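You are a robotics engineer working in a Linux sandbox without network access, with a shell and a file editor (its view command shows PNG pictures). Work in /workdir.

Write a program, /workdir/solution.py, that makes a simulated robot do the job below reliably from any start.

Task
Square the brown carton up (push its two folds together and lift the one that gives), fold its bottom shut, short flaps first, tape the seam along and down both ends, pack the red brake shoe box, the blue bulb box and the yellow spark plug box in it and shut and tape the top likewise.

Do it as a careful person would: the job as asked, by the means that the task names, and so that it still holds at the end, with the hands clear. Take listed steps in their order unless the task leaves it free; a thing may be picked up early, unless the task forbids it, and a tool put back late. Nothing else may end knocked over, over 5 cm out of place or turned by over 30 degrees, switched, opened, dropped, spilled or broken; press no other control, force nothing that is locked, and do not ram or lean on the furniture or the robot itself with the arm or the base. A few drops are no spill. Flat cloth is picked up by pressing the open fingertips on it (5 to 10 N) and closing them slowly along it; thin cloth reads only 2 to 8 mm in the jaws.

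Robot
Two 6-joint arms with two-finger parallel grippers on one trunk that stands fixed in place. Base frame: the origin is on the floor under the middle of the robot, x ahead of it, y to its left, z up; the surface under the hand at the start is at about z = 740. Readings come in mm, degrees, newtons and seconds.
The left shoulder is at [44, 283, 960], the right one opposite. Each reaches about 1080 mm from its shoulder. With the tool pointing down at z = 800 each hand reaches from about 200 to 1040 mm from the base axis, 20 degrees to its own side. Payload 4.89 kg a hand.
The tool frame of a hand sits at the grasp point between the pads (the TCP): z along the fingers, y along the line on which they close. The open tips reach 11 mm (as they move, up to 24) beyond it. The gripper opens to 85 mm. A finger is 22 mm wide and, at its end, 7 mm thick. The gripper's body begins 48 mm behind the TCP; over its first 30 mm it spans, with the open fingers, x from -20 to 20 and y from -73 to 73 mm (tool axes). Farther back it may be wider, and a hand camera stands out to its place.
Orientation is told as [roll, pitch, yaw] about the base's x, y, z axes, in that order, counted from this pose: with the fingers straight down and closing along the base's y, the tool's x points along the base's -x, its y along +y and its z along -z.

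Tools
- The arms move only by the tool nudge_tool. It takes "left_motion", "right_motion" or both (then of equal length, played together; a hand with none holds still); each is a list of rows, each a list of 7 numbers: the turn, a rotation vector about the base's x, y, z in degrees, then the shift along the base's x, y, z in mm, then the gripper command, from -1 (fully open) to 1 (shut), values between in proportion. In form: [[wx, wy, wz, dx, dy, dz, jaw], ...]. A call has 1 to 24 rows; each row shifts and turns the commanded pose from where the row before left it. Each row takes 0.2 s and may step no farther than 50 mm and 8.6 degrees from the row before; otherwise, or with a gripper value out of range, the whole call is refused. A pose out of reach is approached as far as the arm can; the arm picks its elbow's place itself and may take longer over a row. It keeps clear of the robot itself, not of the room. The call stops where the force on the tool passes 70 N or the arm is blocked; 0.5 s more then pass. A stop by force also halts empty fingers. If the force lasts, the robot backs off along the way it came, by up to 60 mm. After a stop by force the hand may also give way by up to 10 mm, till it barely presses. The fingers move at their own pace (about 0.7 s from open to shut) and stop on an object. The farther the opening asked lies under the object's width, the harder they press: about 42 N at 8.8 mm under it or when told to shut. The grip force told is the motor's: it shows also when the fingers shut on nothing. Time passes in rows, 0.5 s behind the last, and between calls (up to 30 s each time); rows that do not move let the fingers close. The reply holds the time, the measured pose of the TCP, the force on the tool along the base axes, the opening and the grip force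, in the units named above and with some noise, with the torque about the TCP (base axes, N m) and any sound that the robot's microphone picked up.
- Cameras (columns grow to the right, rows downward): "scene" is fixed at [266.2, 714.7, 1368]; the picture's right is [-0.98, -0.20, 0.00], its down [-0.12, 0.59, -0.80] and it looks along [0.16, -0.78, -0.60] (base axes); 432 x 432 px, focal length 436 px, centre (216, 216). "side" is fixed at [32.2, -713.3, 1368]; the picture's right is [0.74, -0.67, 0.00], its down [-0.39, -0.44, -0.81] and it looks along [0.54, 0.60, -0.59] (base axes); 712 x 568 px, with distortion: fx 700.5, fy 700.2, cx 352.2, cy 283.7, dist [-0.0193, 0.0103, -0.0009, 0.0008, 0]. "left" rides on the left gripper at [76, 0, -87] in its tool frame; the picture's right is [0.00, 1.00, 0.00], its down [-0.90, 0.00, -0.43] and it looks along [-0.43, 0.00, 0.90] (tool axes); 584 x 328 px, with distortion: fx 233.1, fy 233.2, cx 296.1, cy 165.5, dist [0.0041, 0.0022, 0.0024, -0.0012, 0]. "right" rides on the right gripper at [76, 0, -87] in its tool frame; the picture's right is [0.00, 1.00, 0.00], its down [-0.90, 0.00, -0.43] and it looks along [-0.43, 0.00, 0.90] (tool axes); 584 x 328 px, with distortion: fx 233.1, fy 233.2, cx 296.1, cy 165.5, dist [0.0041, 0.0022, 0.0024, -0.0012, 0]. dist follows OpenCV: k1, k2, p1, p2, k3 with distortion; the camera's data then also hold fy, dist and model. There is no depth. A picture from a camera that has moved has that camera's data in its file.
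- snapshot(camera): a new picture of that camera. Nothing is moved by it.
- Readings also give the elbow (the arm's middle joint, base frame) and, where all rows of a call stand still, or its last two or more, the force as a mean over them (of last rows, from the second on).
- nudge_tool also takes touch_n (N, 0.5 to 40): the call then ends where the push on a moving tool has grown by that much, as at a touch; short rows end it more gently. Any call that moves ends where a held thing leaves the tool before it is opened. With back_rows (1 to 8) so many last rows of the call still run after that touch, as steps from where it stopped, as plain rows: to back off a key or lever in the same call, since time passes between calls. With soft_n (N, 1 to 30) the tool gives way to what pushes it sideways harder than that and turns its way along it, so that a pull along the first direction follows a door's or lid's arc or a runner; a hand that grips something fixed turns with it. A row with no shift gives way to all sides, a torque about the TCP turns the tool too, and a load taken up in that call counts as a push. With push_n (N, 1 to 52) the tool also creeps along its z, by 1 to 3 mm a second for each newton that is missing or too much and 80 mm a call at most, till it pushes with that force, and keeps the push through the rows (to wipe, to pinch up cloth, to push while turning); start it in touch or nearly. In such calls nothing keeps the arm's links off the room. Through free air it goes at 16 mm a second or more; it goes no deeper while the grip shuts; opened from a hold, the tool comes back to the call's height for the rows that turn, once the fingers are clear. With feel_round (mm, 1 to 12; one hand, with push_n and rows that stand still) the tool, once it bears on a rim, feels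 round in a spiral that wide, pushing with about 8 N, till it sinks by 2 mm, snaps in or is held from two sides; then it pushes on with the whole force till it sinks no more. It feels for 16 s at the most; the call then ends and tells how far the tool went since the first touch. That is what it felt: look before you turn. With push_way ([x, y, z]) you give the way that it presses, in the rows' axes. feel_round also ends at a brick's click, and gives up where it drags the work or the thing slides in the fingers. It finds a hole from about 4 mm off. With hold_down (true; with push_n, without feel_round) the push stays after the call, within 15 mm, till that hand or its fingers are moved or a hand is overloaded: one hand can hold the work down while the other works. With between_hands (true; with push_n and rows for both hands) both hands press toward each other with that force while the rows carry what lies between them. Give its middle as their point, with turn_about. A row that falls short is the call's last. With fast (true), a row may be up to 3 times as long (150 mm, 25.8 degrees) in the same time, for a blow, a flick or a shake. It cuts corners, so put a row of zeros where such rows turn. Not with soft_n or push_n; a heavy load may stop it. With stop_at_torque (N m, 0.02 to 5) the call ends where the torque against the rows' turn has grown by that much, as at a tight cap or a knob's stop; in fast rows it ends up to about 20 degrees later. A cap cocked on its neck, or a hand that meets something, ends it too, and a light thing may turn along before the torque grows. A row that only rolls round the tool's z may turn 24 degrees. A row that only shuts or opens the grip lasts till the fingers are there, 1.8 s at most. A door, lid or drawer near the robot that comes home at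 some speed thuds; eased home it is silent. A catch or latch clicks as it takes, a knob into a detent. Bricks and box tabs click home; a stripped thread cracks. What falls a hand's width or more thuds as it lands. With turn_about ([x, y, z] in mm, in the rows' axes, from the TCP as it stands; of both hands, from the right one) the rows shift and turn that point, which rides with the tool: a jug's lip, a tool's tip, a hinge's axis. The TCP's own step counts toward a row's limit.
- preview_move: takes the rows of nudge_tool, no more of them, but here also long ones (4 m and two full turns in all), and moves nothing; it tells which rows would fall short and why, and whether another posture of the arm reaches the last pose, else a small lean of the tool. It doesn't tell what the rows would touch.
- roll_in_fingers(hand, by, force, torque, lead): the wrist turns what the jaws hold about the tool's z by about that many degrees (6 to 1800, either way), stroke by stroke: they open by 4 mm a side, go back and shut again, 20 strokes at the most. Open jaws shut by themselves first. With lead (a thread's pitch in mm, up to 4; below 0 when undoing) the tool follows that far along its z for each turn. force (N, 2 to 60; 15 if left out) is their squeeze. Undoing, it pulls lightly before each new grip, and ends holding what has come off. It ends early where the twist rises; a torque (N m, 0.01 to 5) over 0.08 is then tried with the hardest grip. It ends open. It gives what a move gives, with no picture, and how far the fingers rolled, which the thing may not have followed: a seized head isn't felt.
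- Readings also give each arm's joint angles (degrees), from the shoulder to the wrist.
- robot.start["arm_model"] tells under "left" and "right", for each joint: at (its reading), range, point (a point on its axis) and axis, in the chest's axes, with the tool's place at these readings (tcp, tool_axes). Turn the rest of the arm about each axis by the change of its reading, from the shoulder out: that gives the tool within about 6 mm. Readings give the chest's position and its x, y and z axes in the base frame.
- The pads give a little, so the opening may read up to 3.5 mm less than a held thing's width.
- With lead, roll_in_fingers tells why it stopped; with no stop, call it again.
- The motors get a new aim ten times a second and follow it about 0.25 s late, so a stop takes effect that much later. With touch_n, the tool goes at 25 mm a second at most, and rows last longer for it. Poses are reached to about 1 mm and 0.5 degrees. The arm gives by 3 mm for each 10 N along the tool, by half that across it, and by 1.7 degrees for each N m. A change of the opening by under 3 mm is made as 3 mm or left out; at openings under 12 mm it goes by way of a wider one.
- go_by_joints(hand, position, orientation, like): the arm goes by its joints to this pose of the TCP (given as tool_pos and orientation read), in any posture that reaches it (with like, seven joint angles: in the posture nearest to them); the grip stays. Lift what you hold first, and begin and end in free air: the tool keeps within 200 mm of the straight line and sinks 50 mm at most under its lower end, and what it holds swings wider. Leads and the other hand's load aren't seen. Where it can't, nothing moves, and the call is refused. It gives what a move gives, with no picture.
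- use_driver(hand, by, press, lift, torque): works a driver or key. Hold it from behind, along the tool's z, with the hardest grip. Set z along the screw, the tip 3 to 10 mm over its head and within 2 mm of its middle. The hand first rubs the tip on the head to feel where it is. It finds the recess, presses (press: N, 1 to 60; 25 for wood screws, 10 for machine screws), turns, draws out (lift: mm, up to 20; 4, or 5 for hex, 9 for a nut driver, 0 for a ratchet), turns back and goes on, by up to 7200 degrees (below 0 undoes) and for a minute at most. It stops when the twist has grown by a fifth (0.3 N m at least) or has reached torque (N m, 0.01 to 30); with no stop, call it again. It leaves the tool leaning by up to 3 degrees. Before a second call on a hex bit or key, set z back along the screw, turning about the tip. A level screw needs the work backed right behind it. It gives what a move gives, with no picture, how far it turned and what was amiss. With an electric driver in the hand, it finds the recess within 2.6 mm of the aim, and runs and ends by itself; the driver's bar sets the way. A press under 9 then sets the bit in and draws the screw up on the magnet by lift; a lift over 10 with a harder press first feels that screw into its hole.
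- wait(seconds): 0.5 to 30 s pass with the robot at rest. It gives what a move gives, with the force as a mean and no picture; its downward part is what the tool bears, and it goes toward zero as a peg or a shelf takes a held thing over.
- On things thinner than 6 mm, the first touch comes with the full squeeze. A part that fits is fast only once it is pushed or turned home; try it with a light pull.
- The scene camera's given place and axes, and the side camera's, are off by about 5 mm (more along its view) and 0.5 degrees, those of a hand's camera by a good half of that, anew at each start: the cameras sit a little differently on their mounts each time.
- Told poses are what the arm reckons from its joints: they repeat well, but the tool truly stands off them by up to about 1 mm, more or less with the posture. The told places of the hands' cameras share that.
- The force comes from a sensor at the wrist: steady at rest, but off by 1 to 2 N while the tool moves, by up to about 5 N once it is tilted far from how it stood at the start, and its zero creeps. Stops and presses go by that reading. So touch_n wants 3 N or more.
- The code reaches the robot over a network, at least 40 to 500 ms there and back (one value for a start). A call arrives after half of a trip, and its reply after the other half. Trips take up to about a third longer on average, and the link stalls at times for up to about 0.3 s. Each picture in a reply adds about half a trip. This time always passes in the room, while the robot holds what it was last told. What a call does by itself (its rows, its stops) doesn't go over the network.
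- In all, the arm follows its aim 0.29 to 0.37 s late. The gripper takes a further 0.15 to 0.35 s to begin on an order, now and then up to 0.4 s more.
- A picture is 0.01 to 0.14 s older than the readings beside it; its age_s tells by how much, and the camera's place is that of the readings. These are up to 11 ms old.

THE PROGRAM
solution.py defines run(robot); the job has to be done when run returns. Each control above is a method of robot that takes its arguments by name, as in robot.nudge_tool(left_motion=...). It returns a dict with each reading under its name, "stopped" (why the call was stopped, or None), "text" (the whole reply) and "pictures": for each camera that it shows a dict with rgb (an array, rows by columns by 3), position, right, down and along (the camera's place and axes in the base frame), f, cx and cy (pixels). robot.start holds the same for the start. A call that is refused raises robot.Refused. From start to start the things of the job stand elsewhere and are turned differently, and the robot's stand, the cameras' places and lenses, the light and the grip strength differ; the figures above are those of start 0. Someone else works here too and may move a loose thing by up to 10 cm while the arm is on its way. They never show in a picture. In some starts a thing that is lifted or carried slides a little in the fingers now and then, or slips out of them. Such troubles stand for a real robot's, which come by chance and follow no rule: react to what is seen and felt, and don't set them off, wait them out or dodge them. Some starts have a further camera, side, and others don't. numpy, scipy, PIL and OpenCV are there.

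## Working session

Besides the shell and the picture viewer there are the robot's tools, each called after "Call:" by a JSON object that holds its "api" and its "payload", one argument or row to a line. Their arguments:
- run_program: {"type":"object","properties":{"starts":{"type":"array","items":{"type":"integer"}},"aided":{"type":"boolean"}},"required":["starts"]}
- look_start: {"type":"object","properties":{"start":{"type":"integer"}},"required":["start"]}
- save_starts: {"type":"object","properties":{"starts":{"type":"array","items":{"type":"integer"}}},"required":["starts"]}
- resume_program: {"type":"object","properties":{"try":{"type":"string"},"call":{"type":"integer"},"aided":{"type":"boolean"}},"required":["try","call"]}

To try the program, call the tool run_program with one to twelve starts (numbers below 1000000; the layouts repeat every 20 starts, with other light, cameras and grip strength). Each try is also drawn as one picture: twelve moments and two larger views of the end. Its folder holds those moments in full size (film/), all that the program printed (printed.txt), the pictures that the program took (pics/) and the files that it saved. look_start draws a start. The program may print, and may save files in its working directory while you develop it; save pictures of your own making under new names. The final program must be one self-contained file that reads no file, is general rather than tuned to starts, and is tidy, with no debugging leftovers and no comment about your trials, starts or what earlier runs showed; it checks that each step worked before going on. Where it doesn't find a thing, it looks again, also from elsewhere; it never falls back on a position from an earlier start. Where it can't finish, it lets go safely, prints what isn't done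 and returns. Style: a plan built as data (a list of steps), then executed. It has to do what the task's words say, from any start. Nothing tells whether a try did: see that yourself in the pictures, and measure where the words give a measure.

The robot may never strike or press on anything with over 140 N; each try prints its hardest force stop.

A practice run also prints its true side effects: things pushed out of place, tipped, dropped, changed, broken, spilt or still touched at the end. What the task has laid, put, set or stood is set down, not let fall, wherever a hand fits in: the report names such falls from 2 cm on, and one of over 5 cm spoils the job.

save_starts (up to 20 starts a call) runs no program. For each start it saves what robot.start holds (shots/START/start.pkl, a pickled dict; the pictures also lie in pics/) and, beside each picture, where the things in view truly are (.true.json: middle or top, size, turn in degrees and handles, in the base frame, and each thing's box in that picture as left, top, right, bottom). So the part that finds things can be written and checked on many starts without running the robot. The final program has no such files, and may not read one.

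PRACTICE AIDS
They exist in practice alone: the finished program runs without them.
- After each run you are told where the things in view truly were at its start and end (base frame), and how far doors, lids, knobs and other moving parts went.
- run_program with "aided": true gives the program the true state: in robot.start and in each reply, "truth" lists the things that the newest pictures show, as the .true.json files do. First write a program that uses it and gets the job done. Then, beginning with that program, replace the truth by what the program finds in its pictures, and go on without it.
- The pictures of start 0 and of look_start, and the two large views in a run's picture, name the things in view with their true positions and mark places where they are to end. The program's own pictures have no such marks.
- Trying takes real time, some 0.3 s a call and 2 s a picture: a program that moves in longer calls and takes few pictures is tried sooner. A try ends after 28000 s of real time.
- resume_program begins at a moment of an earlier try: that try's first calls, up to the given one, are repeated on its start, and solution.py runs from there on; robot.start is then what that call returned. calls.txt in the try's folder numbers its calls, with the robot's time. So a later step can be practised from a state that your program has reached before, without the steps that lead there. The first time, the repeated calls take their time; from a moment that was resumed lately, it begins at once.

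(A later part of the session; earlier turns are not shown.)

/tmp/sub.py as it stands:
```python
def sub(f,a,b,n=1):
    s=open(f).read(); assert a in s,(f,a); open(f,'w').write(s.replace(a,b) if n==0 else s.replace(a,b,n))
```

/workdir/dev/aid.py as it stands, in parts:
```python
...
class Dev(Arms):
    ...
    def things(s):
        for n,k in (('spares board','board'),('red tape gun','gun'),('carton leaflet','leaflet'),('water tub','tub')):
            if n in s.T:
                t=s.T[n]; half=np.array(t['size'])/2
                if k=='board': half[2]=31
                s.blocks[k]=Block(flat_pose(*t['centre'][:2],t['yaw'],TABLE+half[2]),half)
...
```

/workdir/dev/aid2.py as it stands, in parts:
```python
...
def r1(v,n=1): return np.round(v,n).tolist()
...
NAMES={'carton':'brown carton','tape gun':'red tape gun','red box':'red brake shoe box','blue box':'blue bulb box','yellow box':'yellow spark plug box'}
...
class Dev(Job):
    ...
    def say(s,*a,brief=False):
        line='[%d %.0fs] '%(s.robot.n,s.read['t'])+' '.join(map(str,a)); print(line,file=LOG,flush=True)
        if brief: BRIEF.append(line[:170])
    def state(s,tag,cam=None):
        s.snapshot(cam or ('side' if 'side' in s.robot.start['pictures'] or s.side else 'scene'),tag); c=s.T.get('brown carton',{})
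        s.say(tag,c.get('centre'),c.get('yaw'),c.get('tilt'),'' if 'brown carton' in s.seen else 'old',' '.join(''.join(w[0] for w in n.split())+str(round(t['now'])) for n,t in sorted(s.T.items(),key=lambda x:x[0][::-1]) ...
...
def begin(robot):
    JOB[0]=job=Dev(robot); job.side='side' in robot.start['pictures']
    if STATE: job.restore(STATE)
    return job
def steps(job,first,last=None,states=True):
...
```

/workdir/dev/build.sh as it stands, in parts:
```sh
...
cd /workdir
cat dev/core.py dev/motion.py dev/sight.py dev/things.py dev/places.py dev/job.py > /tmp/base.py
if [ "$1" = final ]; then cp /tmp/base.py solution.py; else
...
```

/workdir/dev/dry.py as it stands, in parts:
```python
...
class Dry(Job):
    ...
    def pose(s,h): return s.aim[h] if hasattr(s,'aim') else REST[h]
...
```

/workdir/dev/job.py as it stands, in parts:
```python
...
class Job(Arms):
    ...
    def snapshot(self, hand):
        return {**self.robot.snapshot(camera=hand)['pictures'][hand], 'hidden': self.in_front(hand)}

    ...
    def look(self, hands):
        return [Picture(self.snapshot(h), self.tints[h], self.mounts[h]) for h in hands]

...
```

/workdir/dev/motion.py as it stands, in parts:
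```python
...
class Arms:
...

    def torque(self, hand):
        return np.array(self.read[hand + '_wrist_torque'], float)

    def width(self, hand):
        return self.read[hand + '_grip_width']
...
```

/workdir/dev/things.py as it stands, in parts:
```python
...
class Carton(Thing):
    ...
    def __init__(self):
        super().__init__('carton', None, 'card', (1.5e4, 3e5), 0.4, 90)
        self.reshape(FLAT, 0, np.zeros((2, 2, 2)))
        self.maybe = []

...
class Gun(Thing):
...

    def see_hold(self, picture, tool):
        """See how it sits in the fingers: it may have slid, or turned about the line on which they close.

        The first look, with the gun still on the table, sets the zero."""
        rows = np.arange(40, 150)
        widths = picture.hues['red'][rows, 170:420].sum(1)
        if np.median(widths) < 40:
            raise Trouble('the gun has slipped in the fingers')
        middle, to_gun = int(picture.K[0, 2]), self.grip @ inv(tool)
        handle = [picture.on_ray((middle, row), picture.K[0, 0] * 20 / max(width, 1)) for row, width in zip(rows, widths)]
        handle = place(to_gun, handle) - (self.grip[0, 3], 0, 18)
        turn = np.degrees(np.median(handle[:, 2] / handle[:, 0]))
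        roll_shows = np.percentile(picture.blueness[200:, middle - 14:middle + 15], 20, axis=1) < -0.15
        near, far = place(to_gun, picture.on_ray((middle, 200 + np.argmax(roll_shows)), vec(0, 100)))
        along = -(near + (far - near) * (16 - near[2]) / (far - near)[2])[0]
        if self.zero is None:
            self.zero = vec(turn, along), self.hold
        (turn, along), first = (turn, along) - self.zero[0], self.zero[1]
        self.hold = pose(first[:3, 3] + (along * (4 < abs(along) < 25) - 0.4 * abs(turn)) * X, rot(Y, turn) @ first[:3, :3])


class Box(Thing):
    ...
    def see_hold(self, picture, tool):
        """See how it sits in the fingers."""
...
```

```bash
cd /workdir; cat dev/job.py
```

```text
# ---------------------------------------------------------------- the job

ROLLER_PUSH, HOLDING_PUSH = 7.0, 24.0
CLEAR_HEIGHT = TABLE + 215
TRIES = 4


def survey_views(hand):
    side, y = (1, 130) if hand == 'left' else (-1, -440)
    return [view(vec(380, y, 1270), (350, y, TABLE), -X),
            view(vec(520, y - side * 40, 1200), (480, y - side * 160, TABLE), side * Y),
            view(vec(440, y - side * 110, 1200), (500, y - side * 40, TABLE), -side * Y),
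            view(vec(420, y, 1270), (760, y, TABLE), -X)]


def by_hand(hands, poses):
    """A pose or a list of poses for each of two hands, from an array [hand] or [moment, hand]."""
    return dict(zip(hands, np.moveaxis(np.array(poses), -3, 0)))


class Job(Arms):
    """The steps of the plan. Each raises Trouble where it did not work out, and may then be tried again."""

    def __init__(self, robot):
        super().__init__(robot)
        self.blocks['shelf'] = Block(pose((940, 0, 1470)), (200, 1000, 100))
        self.mounts, self.tints = {h: np.eye(4) for h in HANDS}, {}
        self.carton, self.gun, self.boxes = Carton(), Gun(), {hue: Box(hue) for hue in BOX_SIZES}
        self.held = {}
        self.turning = self.closing = self.way = None

    def attempt(self, step, *details):
        """Run a step once. Returns what went wrong, or None."""
        try:
            step(self, *details)
        except (Trouble, self.robot.Refused) as trouble:
            return str(trouble)
        return None

    def do(self, name, step, *details):
        """Run a step till it works, letting go after each failure. False if it never does."""
        for _ in range(TRIES):
            trouble = self.attempt(step, *details)
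            if trouble is None:
                return True
            print('Could not %s: %s.' % (name, trouble))
            if all(self.attempt(Job.let_go) for _ in range(2)):
                return False
        return False

    def let_go(self):
        """Ease off whatever the hands press on, lift them clear, and put back what they hold."""
        self.wait()
        self.aim = {h: self.pose(h) for h in HANDS}
        pressing = [h for h in HANDS if np.linalg.norm(self.force(h)) > 12]
        if len(pressing) == 2:
            self.run({h: shifted(self.aim[h], -15 * Z) for h in HANDS}, step=3, touch_n=4)
        if pressing:
            self.run({h: shifted(self.aim[h], 22 * unit(self.force(h))) for h in pressing}, step=5)
        for hand, thing in list(self.held.items()):
            if self.width(hand) < thing.width - 5:
                thing.place = flat_pose(*(self.aim[hand] @ inv(thing.hold))[:2, 3], yaw_of(thing.place))
                self.forget(thing)
        for hand in HANDS:
            spheres = self.spheres(hand)
            lowest = (place(self.aim[hand], spheres[:, :3])[:, 2] - spheres[:, 3]).min()
            if lowest < CLEAR_HEIGHT:
                self.touch(hand, shifted(self.aim[hand], (CLEAR_HEIGHT - lowest) * Z), 20, 5)
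        for thing in list(self.held.values()):
            self.put_back(thing)

    def rest(self):
        self.go(REST)

    # ------------------------------------------------------------ looking

    def snapshot(self, hand):
        return {**self.robot.snapshot(camera=hand)['pictures'][hand], 'hidden': self.in_front(hand)}

    def in_front(self, hand):
        """The hand and what it holds hide a part of its camera's picture."""
        parts, thing = hand_parts(self.width(hand)), self.held.get(hand)
        if thing:
            parts += [place(inv(thing.body @ thing.hold), points) for _, points in thing.parts]
        return [place(self.pose(hand), points) for points in parts]

    def look(self, hands):
        return [Picture(self.snapshot(h), self.tints[h], self.mounts[h]) for h in hands]

    def survey(self):
        """Look over the table from several sides, check the cameras against each other, and find the things."""
        shots = {h: [] for h in HANDS}
        for views in zip(*map(survey_views, HANDS)):
            self.go(dict(zip(HANDS, views)))
            for h in HANDS:
                shots[h].append(self.snapshot(h))
        self.tints = {h: table_colour(np.vstack([shot['rgb'] for shot in shots[h]])) for h in HANDS}
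        pictures = [Picture(shot, self.tints[h], self.mounts[h]) for h in HANDS for shot in shots[h]]
        calibrate(pictures, list(self.mounts.values()))
        for thing in (self.carton, self.gun, *self.boxes.values()):
            if not thing.spot(pictures):
                self.search(thing)
            self.blocks[thing.name] = thing
        self.carton.tell_sides(pictures)
        ground = self.blocks['ground'] = Ground(pictures, self.carton, self.gun)
        self.blocks['shelf'] = Block(pose((ground.back - 45, 0, 1470)), (210, 1000, 100))
        leaflet = Thing('leaflet', LEAFLET, 'white', (1e4, 3e5), 0.3, 90)
        if leaflet.spot(pictures):
            self.blocks['leaflet'] = Block(leaflet.place @ LEAFLET_FOOT @ pose((10, 0, 149)), (10, 210, 149))

    def search(self, thing):
        """Look for a thing all over the table with the free hands."""
        for hand in [h for h in HANDS if h not in self.held]:
            pictures = []
            for T in survey_views(hand):
                self.go({hand: T})
                pictures += self.look([hand])
            if thing.spot(pictures, within=np.inf):
                return
        raise Trouble('the %s was not found' % thing.name)

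    def close_in(self, thing, hovers, shapes=None):
        """Take hands to their poses over a thing and look at it from there; follow it if it has been moved."""
        for _ in range(4):
            goals, before = hovers(), thing.place
            self.go(goals)
            if not thing.spot(self.look(HANDS if thing is self.carton else goals), shapes=shapes):
                self.search(thing)
            elif np.max(np.divide(apart(before, thing.place), (8, 4))) < 1:
                return
        raise Trouble('the %s does not stay put' % thing.name)

    def over(self, hand, frame, height):
        """A pose for a picture from over a frame, with the hand turned as suits the arm."""
        views = [[view(place(frame, (x, y, height)), frame[:3, 3], heading(a))]
                 for x, y in ((0, 0), (-70, 0), (70, 0), (0, 70), (0, -70)) for a in range(0, 360, 45)]
        return views[self.easiest(hand, views)][0]

    def clutter(self):
        return {name: block for name, block in self.blocks.items() if block is not self.carton}

    # ------------------------------------------------------------ handling

    def reach(self, goals, newtons=7.0):
        """Go through these poses, expecting to feel less than that force."""
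        if not self.run(goals, step=5, touch_n=newtons):
            raise Trouble('something was in the way')

    def squeeze(self, hands, goals, axis):
        """Take two hands toward each other; the force that each of them then feels."""
        self.wait()
        before = [self.force(h) for h in hands]
        self.move(by_hand(hands, goals), step=5)
        return [abs((self.force(h) - f) @ axis) for h, f in zip(hands, before)]

    def take(self, thing):
        hand = thing.hand

        def grip(at):
            return at @ thing.body @ thing.grip

        def hover():
            twins = thing.twins(thing.place)
            thing.place = twins[self.easiest(hand, [[backed(grip(T), 100)] for T in twins])]
            self.jaw[hand] = thing.opening
            return {hand: backed(grip(thing.place), 100)}

        self.close_in(thing, hover)
        self.move({hand: backed(grip(thing.place), 45)})
        if self.touch(hand, grip(thing.place), 9, 5) > 6:
            raise Trouble('something was in the way')
        self.grip(hand, thing.squeeze)
        if abs(self.width(hand) - thing.width) > 5:
            self.grip(hand, thing.opening)
            raise Trouble('the %s was not caught' % thing.name)
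        thing.hold, thing.zero = inv(thing.place @ thing.body) @ self.aim[hand], None
        thing.home = thing.place if thing.home is None else thing.home
        self.held[hand], self.load[hand] = self.blocks.pop(thing.name), riding(thing.spheres, thing.grip)
        self.check_hold(thing)
        self.shift(hand, 120 * Z, step=15)
        self.check_hold(thing)

    def check_hold(self, thing):
        if abs(self.width(thing.hand) - thing.width) > 5:
            raise Trouble('the %s has slipped out of the fingers' % thing.name)
        thing.see_hold(self.look([thing.hand])[0], self.pose(thing.hand))

    def forget(self, thing):
        """The thing is no longer in the hand."""
        self.load[thing.hand], self.blocks[thing.name] = NO_LOAD, self.held.pop(thing.hand)

    def set_down(self, thing, goal, opening):
        """Lower a held thing till it rests, at about this pose of the tool, and open the fingers."""
        self.touch(thing.hand, shifted(goal, -12 * Z), 3.5, 3)
        if abs(self.width(thing.hand) - thing.width) > 5:
            raise Trouble('the %s has slipped out of the fingers' % thing.name)
        self.forget(thing)
        self.grip(thing.hand, opening)

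    def put_back(self, thing):
        def grip():
            return thing.place @ thing.body @ thing.hold

        hand, thing.place = thing.hand, thing.home
        self.go({hand: shifted(grip(), 120 * Z)})
        self.check_hold(thing)
        self.move({hand: shifted(grip(), 20 * Z)}, step=20)
        self.set_down(thing, grip(), thing.opening)
        self.move({hand: backed(self.aim[hand], 100)}, step=20)
        thing.spot(self.look([hand]))
        thing.home = None

    # ------------------------------------------------------------ the carton

    def square(self):
        """Push the two folds together, lift the one that gives, and bend it over till the creases have set."""
        carton, ground = self.carton, self.blocks['ground']
        goal, mirrored = squaring_place(carton.place, ground, self.clutter())
        hands = HANDS[::-1] if mirrored else HANDS
        low, rising = hands

        def hands_at(angles):
            return lifting_hands(carton.place, goal, angles, mirrored)

        def spread(up):
            poses, u = hands_at([FLAT])[0], carton.place[:3, 0]
            free = [ground.beside(place(T, cuboid((-11, 11), (-40, 0, 40), (0,)))).min() for T in poses]
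            gaps = 16 + np.clip(np.array(free) - 20, 8, 22)
            return by_hand(hands, [shifted(T, s * g * u + up * Z) for T, s, g in zip(poses, (-1, 1), gaps)])

        self.jaw = {low: 60.0, rising: 50.0}
        self.close_in(carton, lambda: spread(60))
        self.move(spread(35))
        self.reach(spread(0))
        if min(self.squeeze(hands, hands_at([FLAT]), carton.place[:3, 0])) < 15:
            raise Trouble('the folds were not caught')
        self.move(by_hand(hands, hands_at([*np.arange(6, 61, 2), *np.arange(62, 95, 1.5)])))
        away = shifted(backed(self.aim[low], 60), -25 * goal[:3, 0])
        self.move({low: [away, shifted(away, 200 * Z)]})
        self.move({rising: hands_at(np.arange(95, 138, 2))[:, 1]})
        self.wait(3.5)
        self.move({rising: hands_at(np.arange(134, 100, -4))[:, 1]})
        self.shift(rising, 15 * goal[:3, 0] + 20 * Z, step=5)
        self.shift(rising, 50 * goal[:3, 0] + 60 * Z, step=15)
        self.turning = carton.place = goal @ pose((8, 0, 0), rot(Z, 180 * mirrored))
        carton.reshape(90, 90 if mirrored else -90, carton.folds)
        self.closing = closing_place(self.turning, ground, self.clutter())

    def well_placed(self):
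        """Whether the carton stands at its place, or near it with room enough."""
        off = np.max(np.divide(apart(self.carton.place, self.closing), (6, 2.5)))
        tests = closing_tests(self.blocks['ground'], self.clutter())
        return off < 1 or off < 8 and min(test(self.carton.place[None])[0] for test in tests) > 2

    def stand(self, end):
        """Turn the carton, a quarter at a time, till it stands at its place with this end up."""
        carton = self.carton

        def best_tilt(start, goal, roll, quarter):
            tilts = np.arange(-45, 46, 15) - quarter / 2
            rooms = [carrying_room(start, goal[None], roll, quarter, t, carton.folds, self.clutter())[0] for t in tilts]
            return max(zip(np.minimum(rooms, ENOUGH) - np.abs(tilts + quarter / 2) / 10, tilts))

        for _ in range(6):
            to_go = wrap(ROLL_WITH_END_UP[end] - carton.roll)
            if not to_go and self.well_placed():
                return
            plans = []
            for quarters in ([[-90, -90], [90, 90]] if abs(to_go) > 90 else [[to_go]]):
                for rolls in (quarters, quarters + [0], [0] + quarters, [0] + quarters + [0]):
                    for between in (self.turning, self.closing):
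                        stops = [carton.place] + [between] * (len(rolls) - 1) + [self.closing]
                        legs = [(a, b, carton.roll + sum(rolls[:i]), q)
                                for i, (a, b, q) in enumerate(zip(stops, stops[1:], rolls))]
                        rooms, tilts = zip(*[best_tilt(*leg) for leg in legs])
                        plans.append((min(*rooms, 15) - 3 * len(legs), stops[1], rolls[0], tilts[0]))
            self.carry(*max(plans, key=lambda plan: plan[0])[1:])
        raise Trouble('the carton does not stand at its place')

    def carry(self, goal, quarter, tilt):
        """Clamp the carton by its end walls, roll it by `quarter` on its way to the goal, and set it down."""
        carton = self.carton
        before, after = (middle_height(carton.roll + q, carton.folds) for q in (0, quarter))
        self.jaw = {h: 70.0 for h in HANDS}
        self.close_in(carton, lambda: by_hand(HANDS, carton.place @ clamp_hover(before, tilt)))
        self.move(by_hand(HANDS, carton.place @ clamp_hands(before, tilt, 15)), step=15)
        forces = self.squeeze(HANDS, carton.place @ clamp_hands(before, tilt, -8), carton.place[:3, 0])
        if min(forces) < 10:
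            raise Trouble('the carton was not caught')
        self.move(by_hand(HANDS, carrying_hands(carton.place, goal, carton.roll, quarter, tilt, carton.folds,
                                                np.linspace(0, 1, 16))), step=20)
        clamped = min(abs(self.force(h) @ goal[:3, 0]) for h in HANDS) > 10
        shapes = [(90, wrap(carton.roll + q), carton.folds) for q in ([quarter] if clamped else [quarter, 0])]
        carton.place = goal
        carton.reshape(*shapes[0])
        self.move(by_hand(HANDS, [goal @ clamp_hands(after, tilt + quarter, g) for g in (-8, 5)]), step=4)
        self.move(by_hand(HANDS, goal @ clamp_hover(after, tilt + quarter)), step=20)
        if not carton.spot(self.look(HANDS), shapes=shapes):
            raise Trouble('the carton is not where it was set down')

    def fold(self, end, kind):
        """Fold two facing flaps in, and hold them till their creases have set."""
        carton, rest = self.carton, RESTS_AT[end, kind]
        self.stand(end)
        hands = folding_hands(carton.place, end, kind, self.clutter())
        first, second = hands

        def hands_at(angles, gap_mm=0.0, up=0.0, which=HANDS):
            poses = by_hand(hands, [carton.rim(end) @ pose(up * Z) @ flap_hands(kind, a, gap_mm) for a in angles])
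            return {h: poses[h] for h in which}

        def push(which, start, stop):
            if not start:
                self.move(hands_at([0], 20, 30, which))
                self.reach(hands_at([0], 20, 0, which))
            self.reach(hands_at(np.linspace(start, stop, 12), which=which), 25)

        self.jaw = {h: 50.0 for h in HANDS}
        self.close_in(carton, lambda: {h: T[0] for h, T in hands_at([0], 20, 60).items()})
        if (end, kind) == (TOP, LONG_FLAPS):
            # The short flaps stand proud here, and a long flap would jam against their edges.
            self.jaw[second] = WIDE
            self.move({second: [carton.rim(end) @ keeping_hand(up) for up in (125, 50)]}, step=25)
            self.reach({second: carton.rim(end) @ keeping_hand(-10)}, 12)
            push([first], 0, COVERING)
            self.move({second: carton.rim(end) @ keeping_hand(125)}, step=25)
            self.jaw[second] = 50.0
            self.move(hands_at([0], 20, 60, [second]))
            push([second], 0, COVERING)
            push(hands, COVERING, PUSHED_TO[end, kind])
        else:
            push(hands, 0, PUSHED_TO[end, kind])
        self.wait(5)
        self.move(hands_at(np.linspace(PUSHED_TO[end, kind], rest - 30, 9)), step=20)
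        self.move(hands_at([rest - 30], 10, 80))
        carton.reshape(*carton.folded((end, kind), rest))
        shapes = [carton.shape] + [carton.folded((end, kind, side), 0) for side in (0, 1)]
        if not carton.spot(self.look(HANDS), shapes=shapes) or carton.folds[end, kind].min() < rest:
            raise Trouble('a flap is not folded in')

    # ------------------------------------------------------------ the tape

    def hold_flaps(self, rim, hold, angles):
        """Press both long flaps shut, and the carton on the table, with two fingertips of the left hand."""
        for angle in angles:
            T, self.jaw['left'] = holding_hand(*hold, angle)
            self.move({'left': rim @ T}, step=10)
        self.hold_down('left', HOLDING_PUSH)
        if apart(self.aim['left'], rim @ T)[0] > 12:
            raise Trouble('the flaps are not under the fingers')

    def roll(self, rim, start, stop, way, lean):
        """Press the roller on and roll it along with an even push; yields each place that it gets to."""
        def roller(point, depth):
            return rim @ gun_at(*(point + depth * vec(*way)), lean) @ self.gun.hold

        def lacking():
            return ROLLER_PUSH + (self.force('right') - unloaded) @ rim[:3, :3] @ vec(way[0], 0, way[1])

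        self.move({'right': roller(start, -16)}, step=20)
        self.wait()
        unloaded, self.sounds = self.force('right'), ''
        depth = 24 - self.touch('right', roller(start, 24), 4, 3)
        if depth > 22:
            raise Trouble('the roller did not meet the carton')
        self.move({'right': roller(start, depth)})
        for _ in range(6):
            if abs(lacking()) > 1.2:
                depth += np.clip(lacking() / 3, -2, 2)
                self.move({'right': roller(start, depth)})
        for point in np.linspace(start, stop, int(np.linalg.norm(np.subtract(stop, start)) / 20) + 2)[1:]:
            self.move({'right': roller(point, depth)}, step=6)
            depth += np.clip(lacking() / 7, -1.5, 1.5)
            if np.linalg.norm(point - start) > 45 + 45 * self.sounds.count('rip'):
                raise Trouble('no tape is heard coming off the roll')
            yield point + depth * vec(*way)

    def tape(self, end):
        """Lay one strip up the first end, along the seam and down the second end."""
        carton, gun = self.carton, self.gun

        def guide(stops):
            self.move({'right': [rim @ gun_at(*stop) @ gun.hold for stop in stops]}, step=15)

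        self.stand(end)
        sprung, shut = carton.maybe = carton.folded((end, LONG_FLAPS), RESTS_AT[end, LONG_FLAPS]), carton.folded(end, 90)
        self.jaw['left'] = WIDE
        self.close_in(carton, lambda: {'left': carton.rim(end) @ shifted(holding_hand(*FIRST_HOLD, 45)[0], 60 * Z)})
        self.hold_flaps(carton.rim(end), FIRST_HOLD, (45, 55, 64, 73, 82, 91))
        self.close_in(carton, lambda: {'right': self.over('right', carton.rim(end), 280)}, [shut])
        carton.reshape(*sprung)
        rim = carton.rim(end)
        self.take(gun)
        self.travel('right', rim @ gun_at(*GUN_ARRIVES) @ gun.hold)
        self.check_hold(gun)
        list(self.roll(rim, *FIRST_END))
        guide(ROUND_FIRST_EDGE)
        seam = self.roll(rim, *SEAM)
        next(along for along, _ in seam if along > FIRST_HOLD_UNTIL - 5)
        carton.reshape(*shut)
        self.shift('left', 25 * Z, step=10)
        self.move({'left': shifted(backed(self.aim['left'], 120), -60 * rim[:3, 1])})
        next(along for along, _ in seam if along > SECOND_HOLD_FROM - 5)
        T, self.jaw['left'] = holding_hand(*SECOND_HOLD)
        self.travel('left', rim @ shifted(T, 50 * Z))
        self.hold_flaps(rim, SECOND_HOLD, [90])
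        rim = shifted(rim, (list(seam)[-1][1] - ON_SEAM) * Z)
        guide(ROUND_SECOND_EDGE)
        list(self.roll(rim, *SECOND_END))
        guide(GUN_LEAVES)
        self.shift('left', 60 * Z, step=15)
        self.put_back(gun)
        self.check_tape(end)

    def check_tape(self, end):
        """Look at the seam from over both ends."""
        carton = self.carton
        hands = folding_hands(carton.place, end, SHORT_FLAPS, self.clutter())
        self.jaw = {h: WIDE for h in HANDS}
        self.go(by_hand(hands, carton.rim(end) @ pose(60 * Z) @ flap_hands(SHORT_FLAPS, 0, 20)))
        pictures = self.look(HANDS)
        if not carton.spot(pictures, shapes=[carton.shape]) or min(carton.tape_seen(end, pictures)) < 0.7:
            raise Trouble('the tape does not cover the seam and both ends')
        carton.maybe = []

    # ------------------------------------------------------------ the boxes

    def pack(self, hue):
        box, carton = self.boxes[hue], self.carton

        def hands():
            return carton.place @ packing_hands(hue, box.size, self.way)

        if self.way is None:
            self.way = max(range(4), key=lambda way: packing_room(carton.place[None], way, self.clutter()))
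        self.take(box)
        self.close_in(carton, lambda: {'left': hands()[0]})
        self.check_hold(box)
        above, inside, over, down = hands()
        self.reach({'left': [inside, over, shifted(down, 16 * Z)]}, 10)
        self.set_down(box, down, box.width + 8)
        self.move({'left': [over, inside, above]}, step=20)
        body = carton.place @ packed_pose(hue, box.size, self.way)
        box.place = flat_pose(*body[:2, 3], yaw_of(body))
        if not box.spot(self.look(['left']), 40, [(2 * CARD, box.on_side)]):
            raise Trouble('the %s is not in the carton' % box.name)
        del self.blocks[box.name]


PLAN = [('look over the table', Job.survey),
        ('square the carton up', Job.square),
        ('stand it bottom up', Job.stand, BOTTOM),
        ('fold the short bottom flaps', Job.fold, BOTTOM, SHORT_FLAPS),
        ('fold the long bottom flaps', Job.fold, BOTTOM, LONG_FLAPS),
        ('tape the bottom', Job.tape, BOTTOM),
        ('stand it upright', Job.stand, TOP),
        ('pack the red brake shoe box', Job.pack, 'red'),
        ('pack the blue bulb box', Job.pack, 'blue'),
        ('pack the yellow spark plug box', Job.pack, 'yellow'),
        ('fold the short top flaps', Job.fold, TOP, SHORT_FLAPS),
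        ('fold the long top flaps', Job.fold, TOP, LONG_FLAPS),
        ('tape the top', Job.tape, TOP),
        ('take the hands away', Job.rest)]


def run(robot):
    job = Job(robot)
    for number, entry in enumerate(PLAN):
        if not job.do(*entry):
            print('Not done: %s.' % '; '.join(name for name, *_ in PLAN[number:-1]))
            job.attempt(Job.rest)
            return
    print('The carton is packed, shut and taped.')
```

```bash
cd /workdir; cat dev/aid2.py; cat dev/dry.py; cat /tmp/sub.py
```

```text
# ---------------------------------------------------------------- practice only
import base64, json, pickle, sys, time, traceback, zlib
def r1(v,n=1): return np.round(v,n).tolist()
class Counting:
    def __init__(s,robot,n): s.r,s.n,s.start,s.Refused=robot,n,robot.start,robot.Refused
    def __getattr__(s,k):
        def call(**a):
            s.n+=1; t0=time.perf_counter(); r=getattr(s.r,k)(**a); WALL[k]=WALL.get(k,0)+time.perf_counter()-t0; return r
        return call
NAMES={'carton':'brown carton','tape gun':'red tape gun','red box':'red brake shoe box','blue box':'blue bulb box','yellow box':'yellow spark plug box'}
WALL={}; T0=time.perf_counter(); LOG=open('log.txt','w'); BRIEF=[]
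class Dev(Job):
    verbose=0
    def __init__(s,robot,n=0):
        super().__init__(Counting(robot,n)); s.T={}; s.seen=[]; s.note_truth(robot.start); s.keep=True
    def note_truth(s,r):
        L=r.get('truth') or []
        for t in L:
            n=t['name'].replace('brown carton ',''); o=s.T.get(n); s.T[n]=t
        s.seen=[t['name'].replace('brown carton ','') for t in L]
    def snapshot(s,c,name=None):
        r=s.robot.snapshot(camera=c); s.note_truth(r); pic=r['pictures'][c]; name=name or 'c%03d%s'%(s.robot.n,c[0])
        if s.keep:
            cv2.imwrite(name+'.png',pic['rgb'][:,:,::-1])
            json.dump({**{k:(v.tolist() if isinstance(v,np.ndarray) else v) for k,v in pic.items() if k!='rgb'},'truth':r.get('truth'),'hand':c,'tint':r1(s.tints.get(c,0),4),'mount':r1(s.mounts.get(c,0),6),
                   'carton':s.carton.place is not None and [s.carton.place.tolist(),float(s.carton.lean),float(s.carton.roll),s.carton.folds.tolist()],
                   'read':{k:v for k,v in s.read.items() if k.startswith(('left_','right_'))}},open(name+'.json','w'))
        return {**pic,'hidden':s.in_front(c) if c in HANDS else []}
    def say(s,*a,brief=False):
        line='[%d %.0fs] '%(s.robot.n,s.read['t'])+' '.join(map(str,a)); print(line,file=LOG,flush=True)
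        if brief: BRIEF.append(line[:170])
    def state(s,tag,cam=None):
        s.snapshot(cam or ('side' if 'side' in s.robot.start['pictures'] or s.side else 'scene'),tag); c=s.T.get('brown carton',{})
        s.say(tag,c.get('centre'),c.get('yaw'),c.get('tilt'),'' if 'brown carton' in s.seen else 'old',' '.join(''.join(w[0] for w in n.split())+str(round(t['now'])) for n,t in sorted(s.T.items(),key=lambda x:x[0][::-1]) if 'now' in t and n in s.seen))
    side=False
    def attempt(s,step,*a):
        r=super().attempt(step,*a)
        if r: s.say('TROUBLE',step.__name__,a,r,brief=True); s.rim=None; s.state('t%d'%s.robot.n)
        return r
    def run(s,paths,*a,**k):
        ok=super().run(paths,*a,**k)
        e={h:r1(apart(s.aim[h],s.pose(h))) for h in paths}
        if max(max(d[0]/14,d[1]/6) for d in e.values())>1 or s.verbose>2 or (not ok and 'touch_n' not in k):
            s.say('   OFF',e,{h:r1(s.read[h+'_joint angles'],0) for h in paths},s.read['stopped'])
        return ok
    def reach(s,goals,n=7.0):
        try: super().reach(goals,n)
        except Trouble:
            s.say('  reach F',{h:r1(s.force(h)) for h in goals},s.read['stopped']); raise
        if s.verbose and n>10: s.state('p%d'%s.robot.n)
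    def squeeze(s,*a):
        f=super().squeeze(*a); s.say('squeeze',r1(f)); return f
    def carry(s,goal,q,t):
        s.say('carry',xy(s.carton.place),s.carton.roll,'->',xy(goal),q,t,'room',r1(carrying_room(s.carton.place,goal[None],s.carton.roll,q,t,s.carton.folds,s.clutter()))); super().carry(goal,q,t)
    def check_hold(s,thing):
        super().check_hold(thing); o=''; tool=s.pose(thing.hand); t=s.T.get(NAMES[thing.name]) if NAMES[thing.name] in s.seen else None
        if thing is s.gun:
            if t:
                P=place(inv(tool),[t['centre'],t['handles'][0]])
                model=lambda p:pose(thing.grip[:3,3]+(p[1],0,p[2]),rot(Y,p[0])@thing.grip[:3,:3])
                o=r1(optimize.least_squares(lambda p:(place(inv(model(p)),[(93.3,17.2,0),(0,0,0)])-P).ravel(),[0,0,0]).x)
            s.say('gun in hand',r1([turn_between(thing.grip,thing.hold)[1],thing.hold[0,3]-thing.grip[0,3]]),r1(thing.zero[0]),'true',o,'w',s.width('right'))
        else:
            s.say('box in hand',r1(thing.slid[0]),r1(thing.slid[1],2),r1(thing.slid[2],2),'w',s.width('left'),t and ('true',r1(place(thing.grip@inv(tool),t['centre'])),t['tilt']))
    def roll(s,rim,*a):
        s.rim=rim; log=[]
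        for p in super().roll(rim,*a):
            log.append(r1((inv(rim)@s.pose('right')@inv(s.gun.hold)@pose(ROLLER))[:3,3],0)); yield p
        s.say('rolled',log[0],log[-1],s.sounds.count('rip')); s.rim=None
        if s.verbose: s.state('r%d'%s.robot.n)
    rim=None
    def hold_flaps(s,rim,hold,*a):
        super().hold_flaps(rim,hold,*a); T=holding_hand(*hold)[0]; s.say('held',r1((inv(rim)@s.pose('left')-T)[:3,3]))
        if s.verbose: s.state('h%d'%s.robot.n)
    def touch(s,hand,*a):
        r=super().touch(hand,*a); s.say('  touch',hand,r1(r),r1(s.force(hand)),(s.read['stopped'] or '')[:60]); return r
    def note(s,reply):
        super().note(reply)
        if s.rim is not None and s.verbose>1: s.say('  roller',r1((inv(s.rim)@s.pose('right')@inv(s.gun.hold)@pose(ROLLER))[:3,3]),'F',r1(s.force('right')@s.rim[:3,:3]),'L',r1(s.force('left')@s.rim[:3,:3]),reply.get('heard'))
        elif reply.get('heard') and 'rip' not in str(reply['heard']): s.say('heard',reply['heard'])
    def save(s,k):
        d={a:v for a,v in s.__dict__.items() if a not in('robot','read','random','T','seen','keep','verbose')}
        def plain(v):
            if isinstance(v,(Thing,Block,Ground)): return ('obj',type(v).__name__,id(v),{a:(np.float16(b) if a=='free' else plain(b)) for a,b in v.__dict__.items()})
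            if isinstance(v,dict): return {a:plain(b) for a,b in v.items()}
            return v
        open('state%s.txt'%k,'w').write('%d %s'%(s.robot.n,base64.b64encode(zlib.compress(pickle.dumps(plain(d)))).decode()))
    def restore(s,text):
        n,blob=text.split(); s.robot.n=int(n); made={}
        def real(v):
            if isinstance(v,tuple) and len(v)==4 and isinstance(v[0],str) and v[0]=='obj':
                if v[2] not in made:
                    made[v[2]]=o=object.__new__(globals()[v[1]]); o.__dict__.update({a:(np.float64(b) if a=='free' else real(b)) for a,b in v[3].items()})
                return made[v[2]]
            if isinstance(v,dict): return {a:real(b) for a,b in v.items()}
            return v
        s.__dict__.update(real(pickle.loads(zlib.decompress(base64.b64decode(blob)))))
xy=lambda T:(round(T[0,3]),round(T[1,3]),round(float(yaw_of(T))))
JOB=[None]
_fit=Thing.best_fit
def best_fit(t,pictures,within):
    T,total,q=_fit(t,pictures,within); s=JOB[0]; n=NAMES.get(t.name); o=''
    if T is not None and n in s.T:
        u=s.T[n]; c=place(T,(93.3,17.2,0)) if t is s.gun else T[:3,3]; d=c[:2]-u['centre'][:2]
        if t is s.carton and t.lean==90:
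            W=[s.T[w]['centre'] for w in('left wall','right wall') if w in s.seen]
            d=c[:2]-np.mean(W,0)[:2] if len(W)==2 else d*np.nan
        o='err %s %.1f'%(r1(d),wrap(yaw_of(T)-u['yaw'],0,180))
    sh=(t.lean,int(t.roll),np.int32(t.folds).ravel().tolist()) if t is s.carton else t.shape
    s.say('  fit',t.name,str(sh).replace(' ',''),xy(T) if T is not None else None,'q%.2f'%q,'n%d'%total,o); return T,total,q
Thing.best_fit=best_fit
_seen=Carton.tape_seen
def tape_seen(c,*a):
    r=_seen(c,*a); JOB[0].say('tape seen',r1(r,2)); return r
Carton.tape_seen=tape_seen
def begin(robot):
    JOB[0]=job=Dev(robot); job.side='side' in robot.start['pictures']
    if STATE: job.restore(STATE)
    return job
def steps(job,first,last=None,states=True):
    global print
    real=print; print=lambda *a,**k: real(*a,**k) if k else None
    try:
        for k,entry in list(enumerate(PLAN))[first:last]:
            job.say('==',k,entry[0],'wall %.0f'%(time.perf_counter()-T0),{k:round(v) for k,v in WALL.items()})
            if not job.do(*entry): job.say('GAVE UP at',k,brief=True); break
            if states: job.state('s%d'%k)
            job.save(k+1)
        else: job.say('all done',brief=True)
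    except Exception: job.say(traceback.format_exc()); BRIEF.append(traceback.format_exc()[-500:])
    real('\n'.join(BRIEF[:7]+BRIEF[7:][-1:]))
# kinematic dry run of the whole plan on the recorded layouts (no physics, no pictures)
import sys,time,pickle,warnings,traceback; warnings.simplefilter('ignore'); exec(open('/tmp/base.py').read())
W=pickle.load(open('dev/worlds.pkl','rb')); LAY=pickle.load(open('dev/layouts.pkl','rb'))
NAME={'red':'red brake shoe box','blue':'blue bulb box','yellow':'yellow spark plug box'}
xy=lambda T:(round(T[0,3]),round(T[1,3]),round(float(yaw_of(T))))
class R:
    class Refused(Exception): pass
    start={h+k:v for h in HANDS for k,v in (('_tool_pos',REST[h][:3,3]),('_orientation',[0,0,0]),('_finger_force',0),('_grip_width',85))}
class Dry(Job):
    def __init__(s,n,seed=0,moves=()):
        super().__init__(R); s.n=n; s.low={}; s.rows=0; s.rng=np.random.default_rng(seed); s.moves=dict(moves); s.target=None; s.carries=0
    def survey(s):
        w=W[s.n]; g=Ground.__new__(Ground); g.__dict__.update(w['ground']); g.table=Block(*g.table)
        s.blocks.update({'ground':g,'leaflet':Block(w['L']@LEAFLET_FOOT@pose((10,0,149)),(10,210,149)),'shelf':Block(pose((g.back-45,0,1470)),(210,1000,100))})
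        s.carton.place=w['C']; s.gun.place=flat_pose(*xy(w['G']))
        for k,b in s.boxes.items(): u=LAY[s.n][NAME[k]]; b.place=flat_pose(*u['centre'][:2],u['yaw'])
        s.gun.spot([])
        for t in (s.carton,s.gun,*s.boxes.values()): s.blocks[t.name]=t
        for h in HANDS: s.aim[h]=survey_views(h)[-1]
    def pose(s,h): return s.aim[h] if hasattr(s,'aim') else REST[h]
    def width(s,h): return getattr(s,'w',{}).get(h,85) if not hasattr(s,'jaw') else max(s.jaw[h],s.target.width if s.target is not None and s.target.hand==h and s.jaw[h]<s.target.width else 0)
    def force(s,h): return vec(20,20,0)*0+s.f
    f=np.zeros(3)
    def wait(s,*a): pass
    def look(s,h): return []
    def squeeze(s,hands,goals,axis): s.move(by_hand(hands,goals)); return [20,20]
    def hold_down(s,*a): pass
    def check_hold(s,t): pass
    def take(s,t): s.target=t; super().take(t)
    def carry(s,*a):
        s.carries+=1; s.cl=getattr(s,'cl',[])+[(s.step,int(a[1]),int(a[2]),round(carrying_room(s.carton.place,a[0][None],s.carton.roll,a[1],a[2],s.carton.folds,s.clutter())[0]))]; s.f=vec(20,20,0)*np.sign(a[0][:3,0]); super().carry(*a); s.f=np.zeros(3); s.carton.place=s.carton.place@flat_pose(*s.rng.normal(0,(2,2,1)),z=0)
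    def hold_flaps(s,rim,hold,angles):
        super().hold_flaps(rim,hold,angles)
        if len(angles)>1: s.carton.place=s.carton.place@flat_pose(1,-3,3,z=0)
    def close_in(s,thing,*a):
        key=(s.step,thing.name)
        if key in s.moves: thing.jump=s.moves.pop(key)
        super().close_in(thing,*a)
    def touch(s,hand,goal,n=4,step=4):
        left={4:24,3.5:12}.get(n,0); d=apart(s.aim[hand],goal)[0]; s.move({hand:blend(s.aim[hand],goal,max(0,1-left/max(d,1e-6)))}); return left
    def roll(s,*a):
        for p in super().roll(*a): s.sounds+='rip'*2; yield p
    def run(s,paths,step=45,turn=8,**o):
        s.sounds+='rip'
        paths={h:[p] if np.ndim(p)==2 else list(p) for h,p in paths.items()}; P={h:[] for h in HANDS}
        for goals in zip(*paths.values()):
            goals={**s.aim,**dict(zip(paths,goals))}; n=int(max(np.max(np.divide(apart(s.aim[h],goals[h]),(25,6))) for h in HANDS))+1
            s.rows+=int(max(np.max(np.divide(apart(s.aim[h],goals[h]),(step,turn)))-1e-6 for h in HANDS))+1
            for h in HANDS: P[h]+=[blend(s.aim[h],goals[h],(i+1)/n) for i in range(n)]
            s.aim=goals
        bodies=[]
        for h in HANDS:
            q=joints_for(h,np.array(P[h])); bodies.append(arm_spheres(h,q,s.spheres(h)))
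            if h not in paths: continue
            B={k:v for k,v in s.blocks.items() if k in('leaflet','shelf') or (k=='ground' or k=='tape gun') and not(s.target is not None and s.target.hand==h) or s.travelling}
            for k,v in clearances(h,q,s.spheres(h),B).items(): s.lowest(h[0]+'.'+k+('%d'%(1+np.minimum(q-JOINT_RANGE[:,0],JOINT_RANGE[:,1]-q).min(0).argmin()) if k=='joints' else '')+'*'*s.travelling,v.min())
            if np.isnan(q).any(): s.read['stopped']='reach'; return False
        s.lowest('arms',gap(*bodies).min()); return True
    travelling=False
    def travel(s,*a):
        s.travelling=True
        try: super().travel(*a)
        finally: s.travelling=False
    def lowest(s,k,v): s.low[k]=min(s.low.get(k,1e9),v)
def spot(t,pictures,within=140,shapes=None):
    if shapes: t.reshape(*shapes[0])
    if getattr(t,'jump',None) is not None: t.place=shifted(t.place,t.jump[:2]@np.eye(3)[:2])@pose(R=rot(Z,t.jump[2])); t.jump=None
    return True
Thing.spot=Box.spot=spot;  Carton.tape_seen=lambda *a:[1]
def dry(n,seed=0,moves=(),limit=6):
    j=Dry(n,seed,moves); t0=time.time(); o=[]
    for k,(name,step,*a) in enumerate(PLAN):
        j.step=k; j.low={}; j.target=None
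        try: (j.survey if k==0 else lambda:step(j,*a))()
        except Trouble as e: o.append('%d: FAIL %s @%s'%(k,e,[f.name for f in traceback.extract_tb(sys.exc_info()[2])][2:5])); break
        finally:
            low={a:round(v) for a,v in j.low.items() if v<limit}
            if low: o.append('%d:%s'%(k,str(low).replace("'",'').replace(' ','')))
    print(n,xy(j.turning) if j.turning is not None else '',xy(j.closing) if j.closing is not None else '','c%d r%d %.0fs'%(j.carries,j.rows,time.time()-t0),' '.join(o),str(getattr(j,'cl','')).replace(' ',''),flush=True)
if __name__=='__main__':
    for n in map(int,sys.argv[1:]): dry(n)
def sub(f,a,b,n=1):
    s=open(f).read(); assert a in s,(f,a); open(f,'w').write(s.replace(a,b) if n==0 else s.replace(a,b,n))
```

```bash
cd /workdir; cat > /tmp/e1.py <<'E'
exec(open('/tmp/sub.py').read())
sub('dev/things.py',"(1.5e4, 3e5), 0.4, 90)","(1.5e4, 3e5), 0.55, 90)")
s=open('dev/things.py').read()
i=s.index('\n    def see_hold(self, picture, tool):\n        """See how it sits in the fingers."""')
open('dev/things.py','w').write(s[:i])
sub('dev/job.py',"""        thing.see_hold(self.look([thing.hand])[0], self.pose(thing.hand))
""","""        if thing is self.gun:
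            thing.see_hold(self.look([thing.hand])[0], self.pose(thing.hand))
""")
sub('dev/motion.py','''    def torque(self, hand):
        return np.array(self.read[hand + '_wrist_torque'], float)

''','')
sub('dev/aid2.py',"""            s.say('box in hand',r1(thing.slid[0]),r1(thing.slid[1],2),r1(thing.slid[2],2),'w'""","""            s.snapshot('left'); t=s.T.get(NAMES[thing.name]) if NAMES[thing.name] in s.seen else None
            s.say('box in hand','w'""")
sub('dev/aid2.py',"""        if r: s.say('TROUBLE',step.__name__,a,r,brief=True); s.rim=None; s.state('t%d'%s.robot.n)
""","""        if r:
            s.say('TROUBLE',step.__name__,a,r,brief=True); s.rim=None; s.state('t%d'%s.robot.n); s.troubles+=1
            if s.troubles>=s.most or s.read['t']>1300: raise KeyError('enough')
""")
sub('dev/aid2.py',"    verbose=0\n","    verbose=0; troubles=0; most=3\n")
sub('dev/aid2.py',"'keep','verbose')}","'keep','verbose','troubles','most')}")
E
python3 /tmp/e1.py; tail -5 dev/things.py; grep -n "torque" dev/*.py | grep -v "^dev/\(lib\|x\|aid.py\|e_\)" | head; dev/build.sh <<'E'
def run(robot): steps(begin(robot),0)
E
export OMP_NUM_THREADS=1; (python3 dev/dry.py 0 1 2 3 4 5 6 7 8 > /tmp/dry1.txt 2>&1 &) ; (python3 dev/dry.py 9 10 11 12 13 14 15 16 17 18 19 > /tmp/dry2.txt 2>&1 &) ; sleep 280; cat /tmp/dry1.txt /tmp/dry2.txt | cut -c1-330
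```

```text
        if shapes is None and before is not None:
            if super().spot(pictures, within, [self.shape]) and apart(before, self.place)[0] < 12:
                return True
            self.place = before
        return super().spot(pictures, within, shapes)
0 (421, -119, -63) (430, -194, -125) c4 r1700 48s  [(2,-90,45,31),(6,0,-30,56),(6,-90,45,27),(6,-90,45,34)]
1 (530, -269, -90) (452, -160, -126) c4 r1679 39s 1:{l.ground:-2,r.joints3:0} [(2,-90,45,15),(6,0,-15,61),(6,-90,45,43),(6,-90,45,14)]
2 (611, -278, -67) (578, -96, -157) c5 r1816 92s  [(2,-90,45,19),(2,0,15,43),(6,-90,45,37),(6,-90,45,21),(6,0,15,20)]
3 (549, -311, -83) (456, -226, -126) c6 r1767 44s 1:{l.ground:-2} 6:{r.ground:4} [(2,-90,15,32),(2,0,-15,47),(6,0,-15,57),(6,-90,45,47),(6,-90,30,21),(6,0,-15,23)]
4 (487, -276, -90) (455, -271, -126) c6 r1816 41s 1:{l.ground*:3,l.ground:-10} [(2,-90,30,17),(2,0,-15,52),(6,0,-15,63),(6,-90,45,19),(6,-90,45,16),(6,0,-15,34)]
9 (523, -319, -87) (452, -286, -126) c6 r1797 37s 1:{l.ground:1,r.ground:-3,r.leaflet:-4} 6:{r.ground:2} [(2,-90,30,41),(2,0,-15,52),(6,0,-15,64),(6,-90,45,24),(6,-90,45,19),(6,0,-15,29)]
10 (498, -287, -90) (437, -271, -126) c5 r1727 39s 1:{l.ground:-5} 6:{r.ground:4} [(2,-90,30,37),(2,0,-30,50),(6,90,-45,12),(6,90,-45,13),(6,0,-15,41)]
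11 (494, -258, -90) (407, -238, -125) c5 r1722 34s 1:{l.ground:-3,r.ground:4,r.tapegun:1} [(2,-90,15,39),(2,0,-45,38),(6,90,-45,9),(6,90,-75,14),(6,0,-30,18)]
12 (528, -211, -87) (481, -204, -126) c6 r1779 54s 1:{r.tapegun:5} [(2,-90,45,44),(2,0,-15,69),(6,0,0,58),(6,-90,45,66),(6,-90,45,34),(6,0,-15,35)]
13 (487, -215, -80) (435, -214, -125) c4 r1701 43s  [(2,-90,45,25),(6,90,-45,34),(6,90,-60,25),(6,0,-15,31)]
14 (540, -240, -93) (478, -221, -126) c6 r1784 45s 1:{r.ground:-2,r.tapegun:-4} [(2,-90,45,48),(2,0,0,43),(6,0,0,52),(6,-90,45,58),(6,-90,45,32),(6,0,-15,33)]
```

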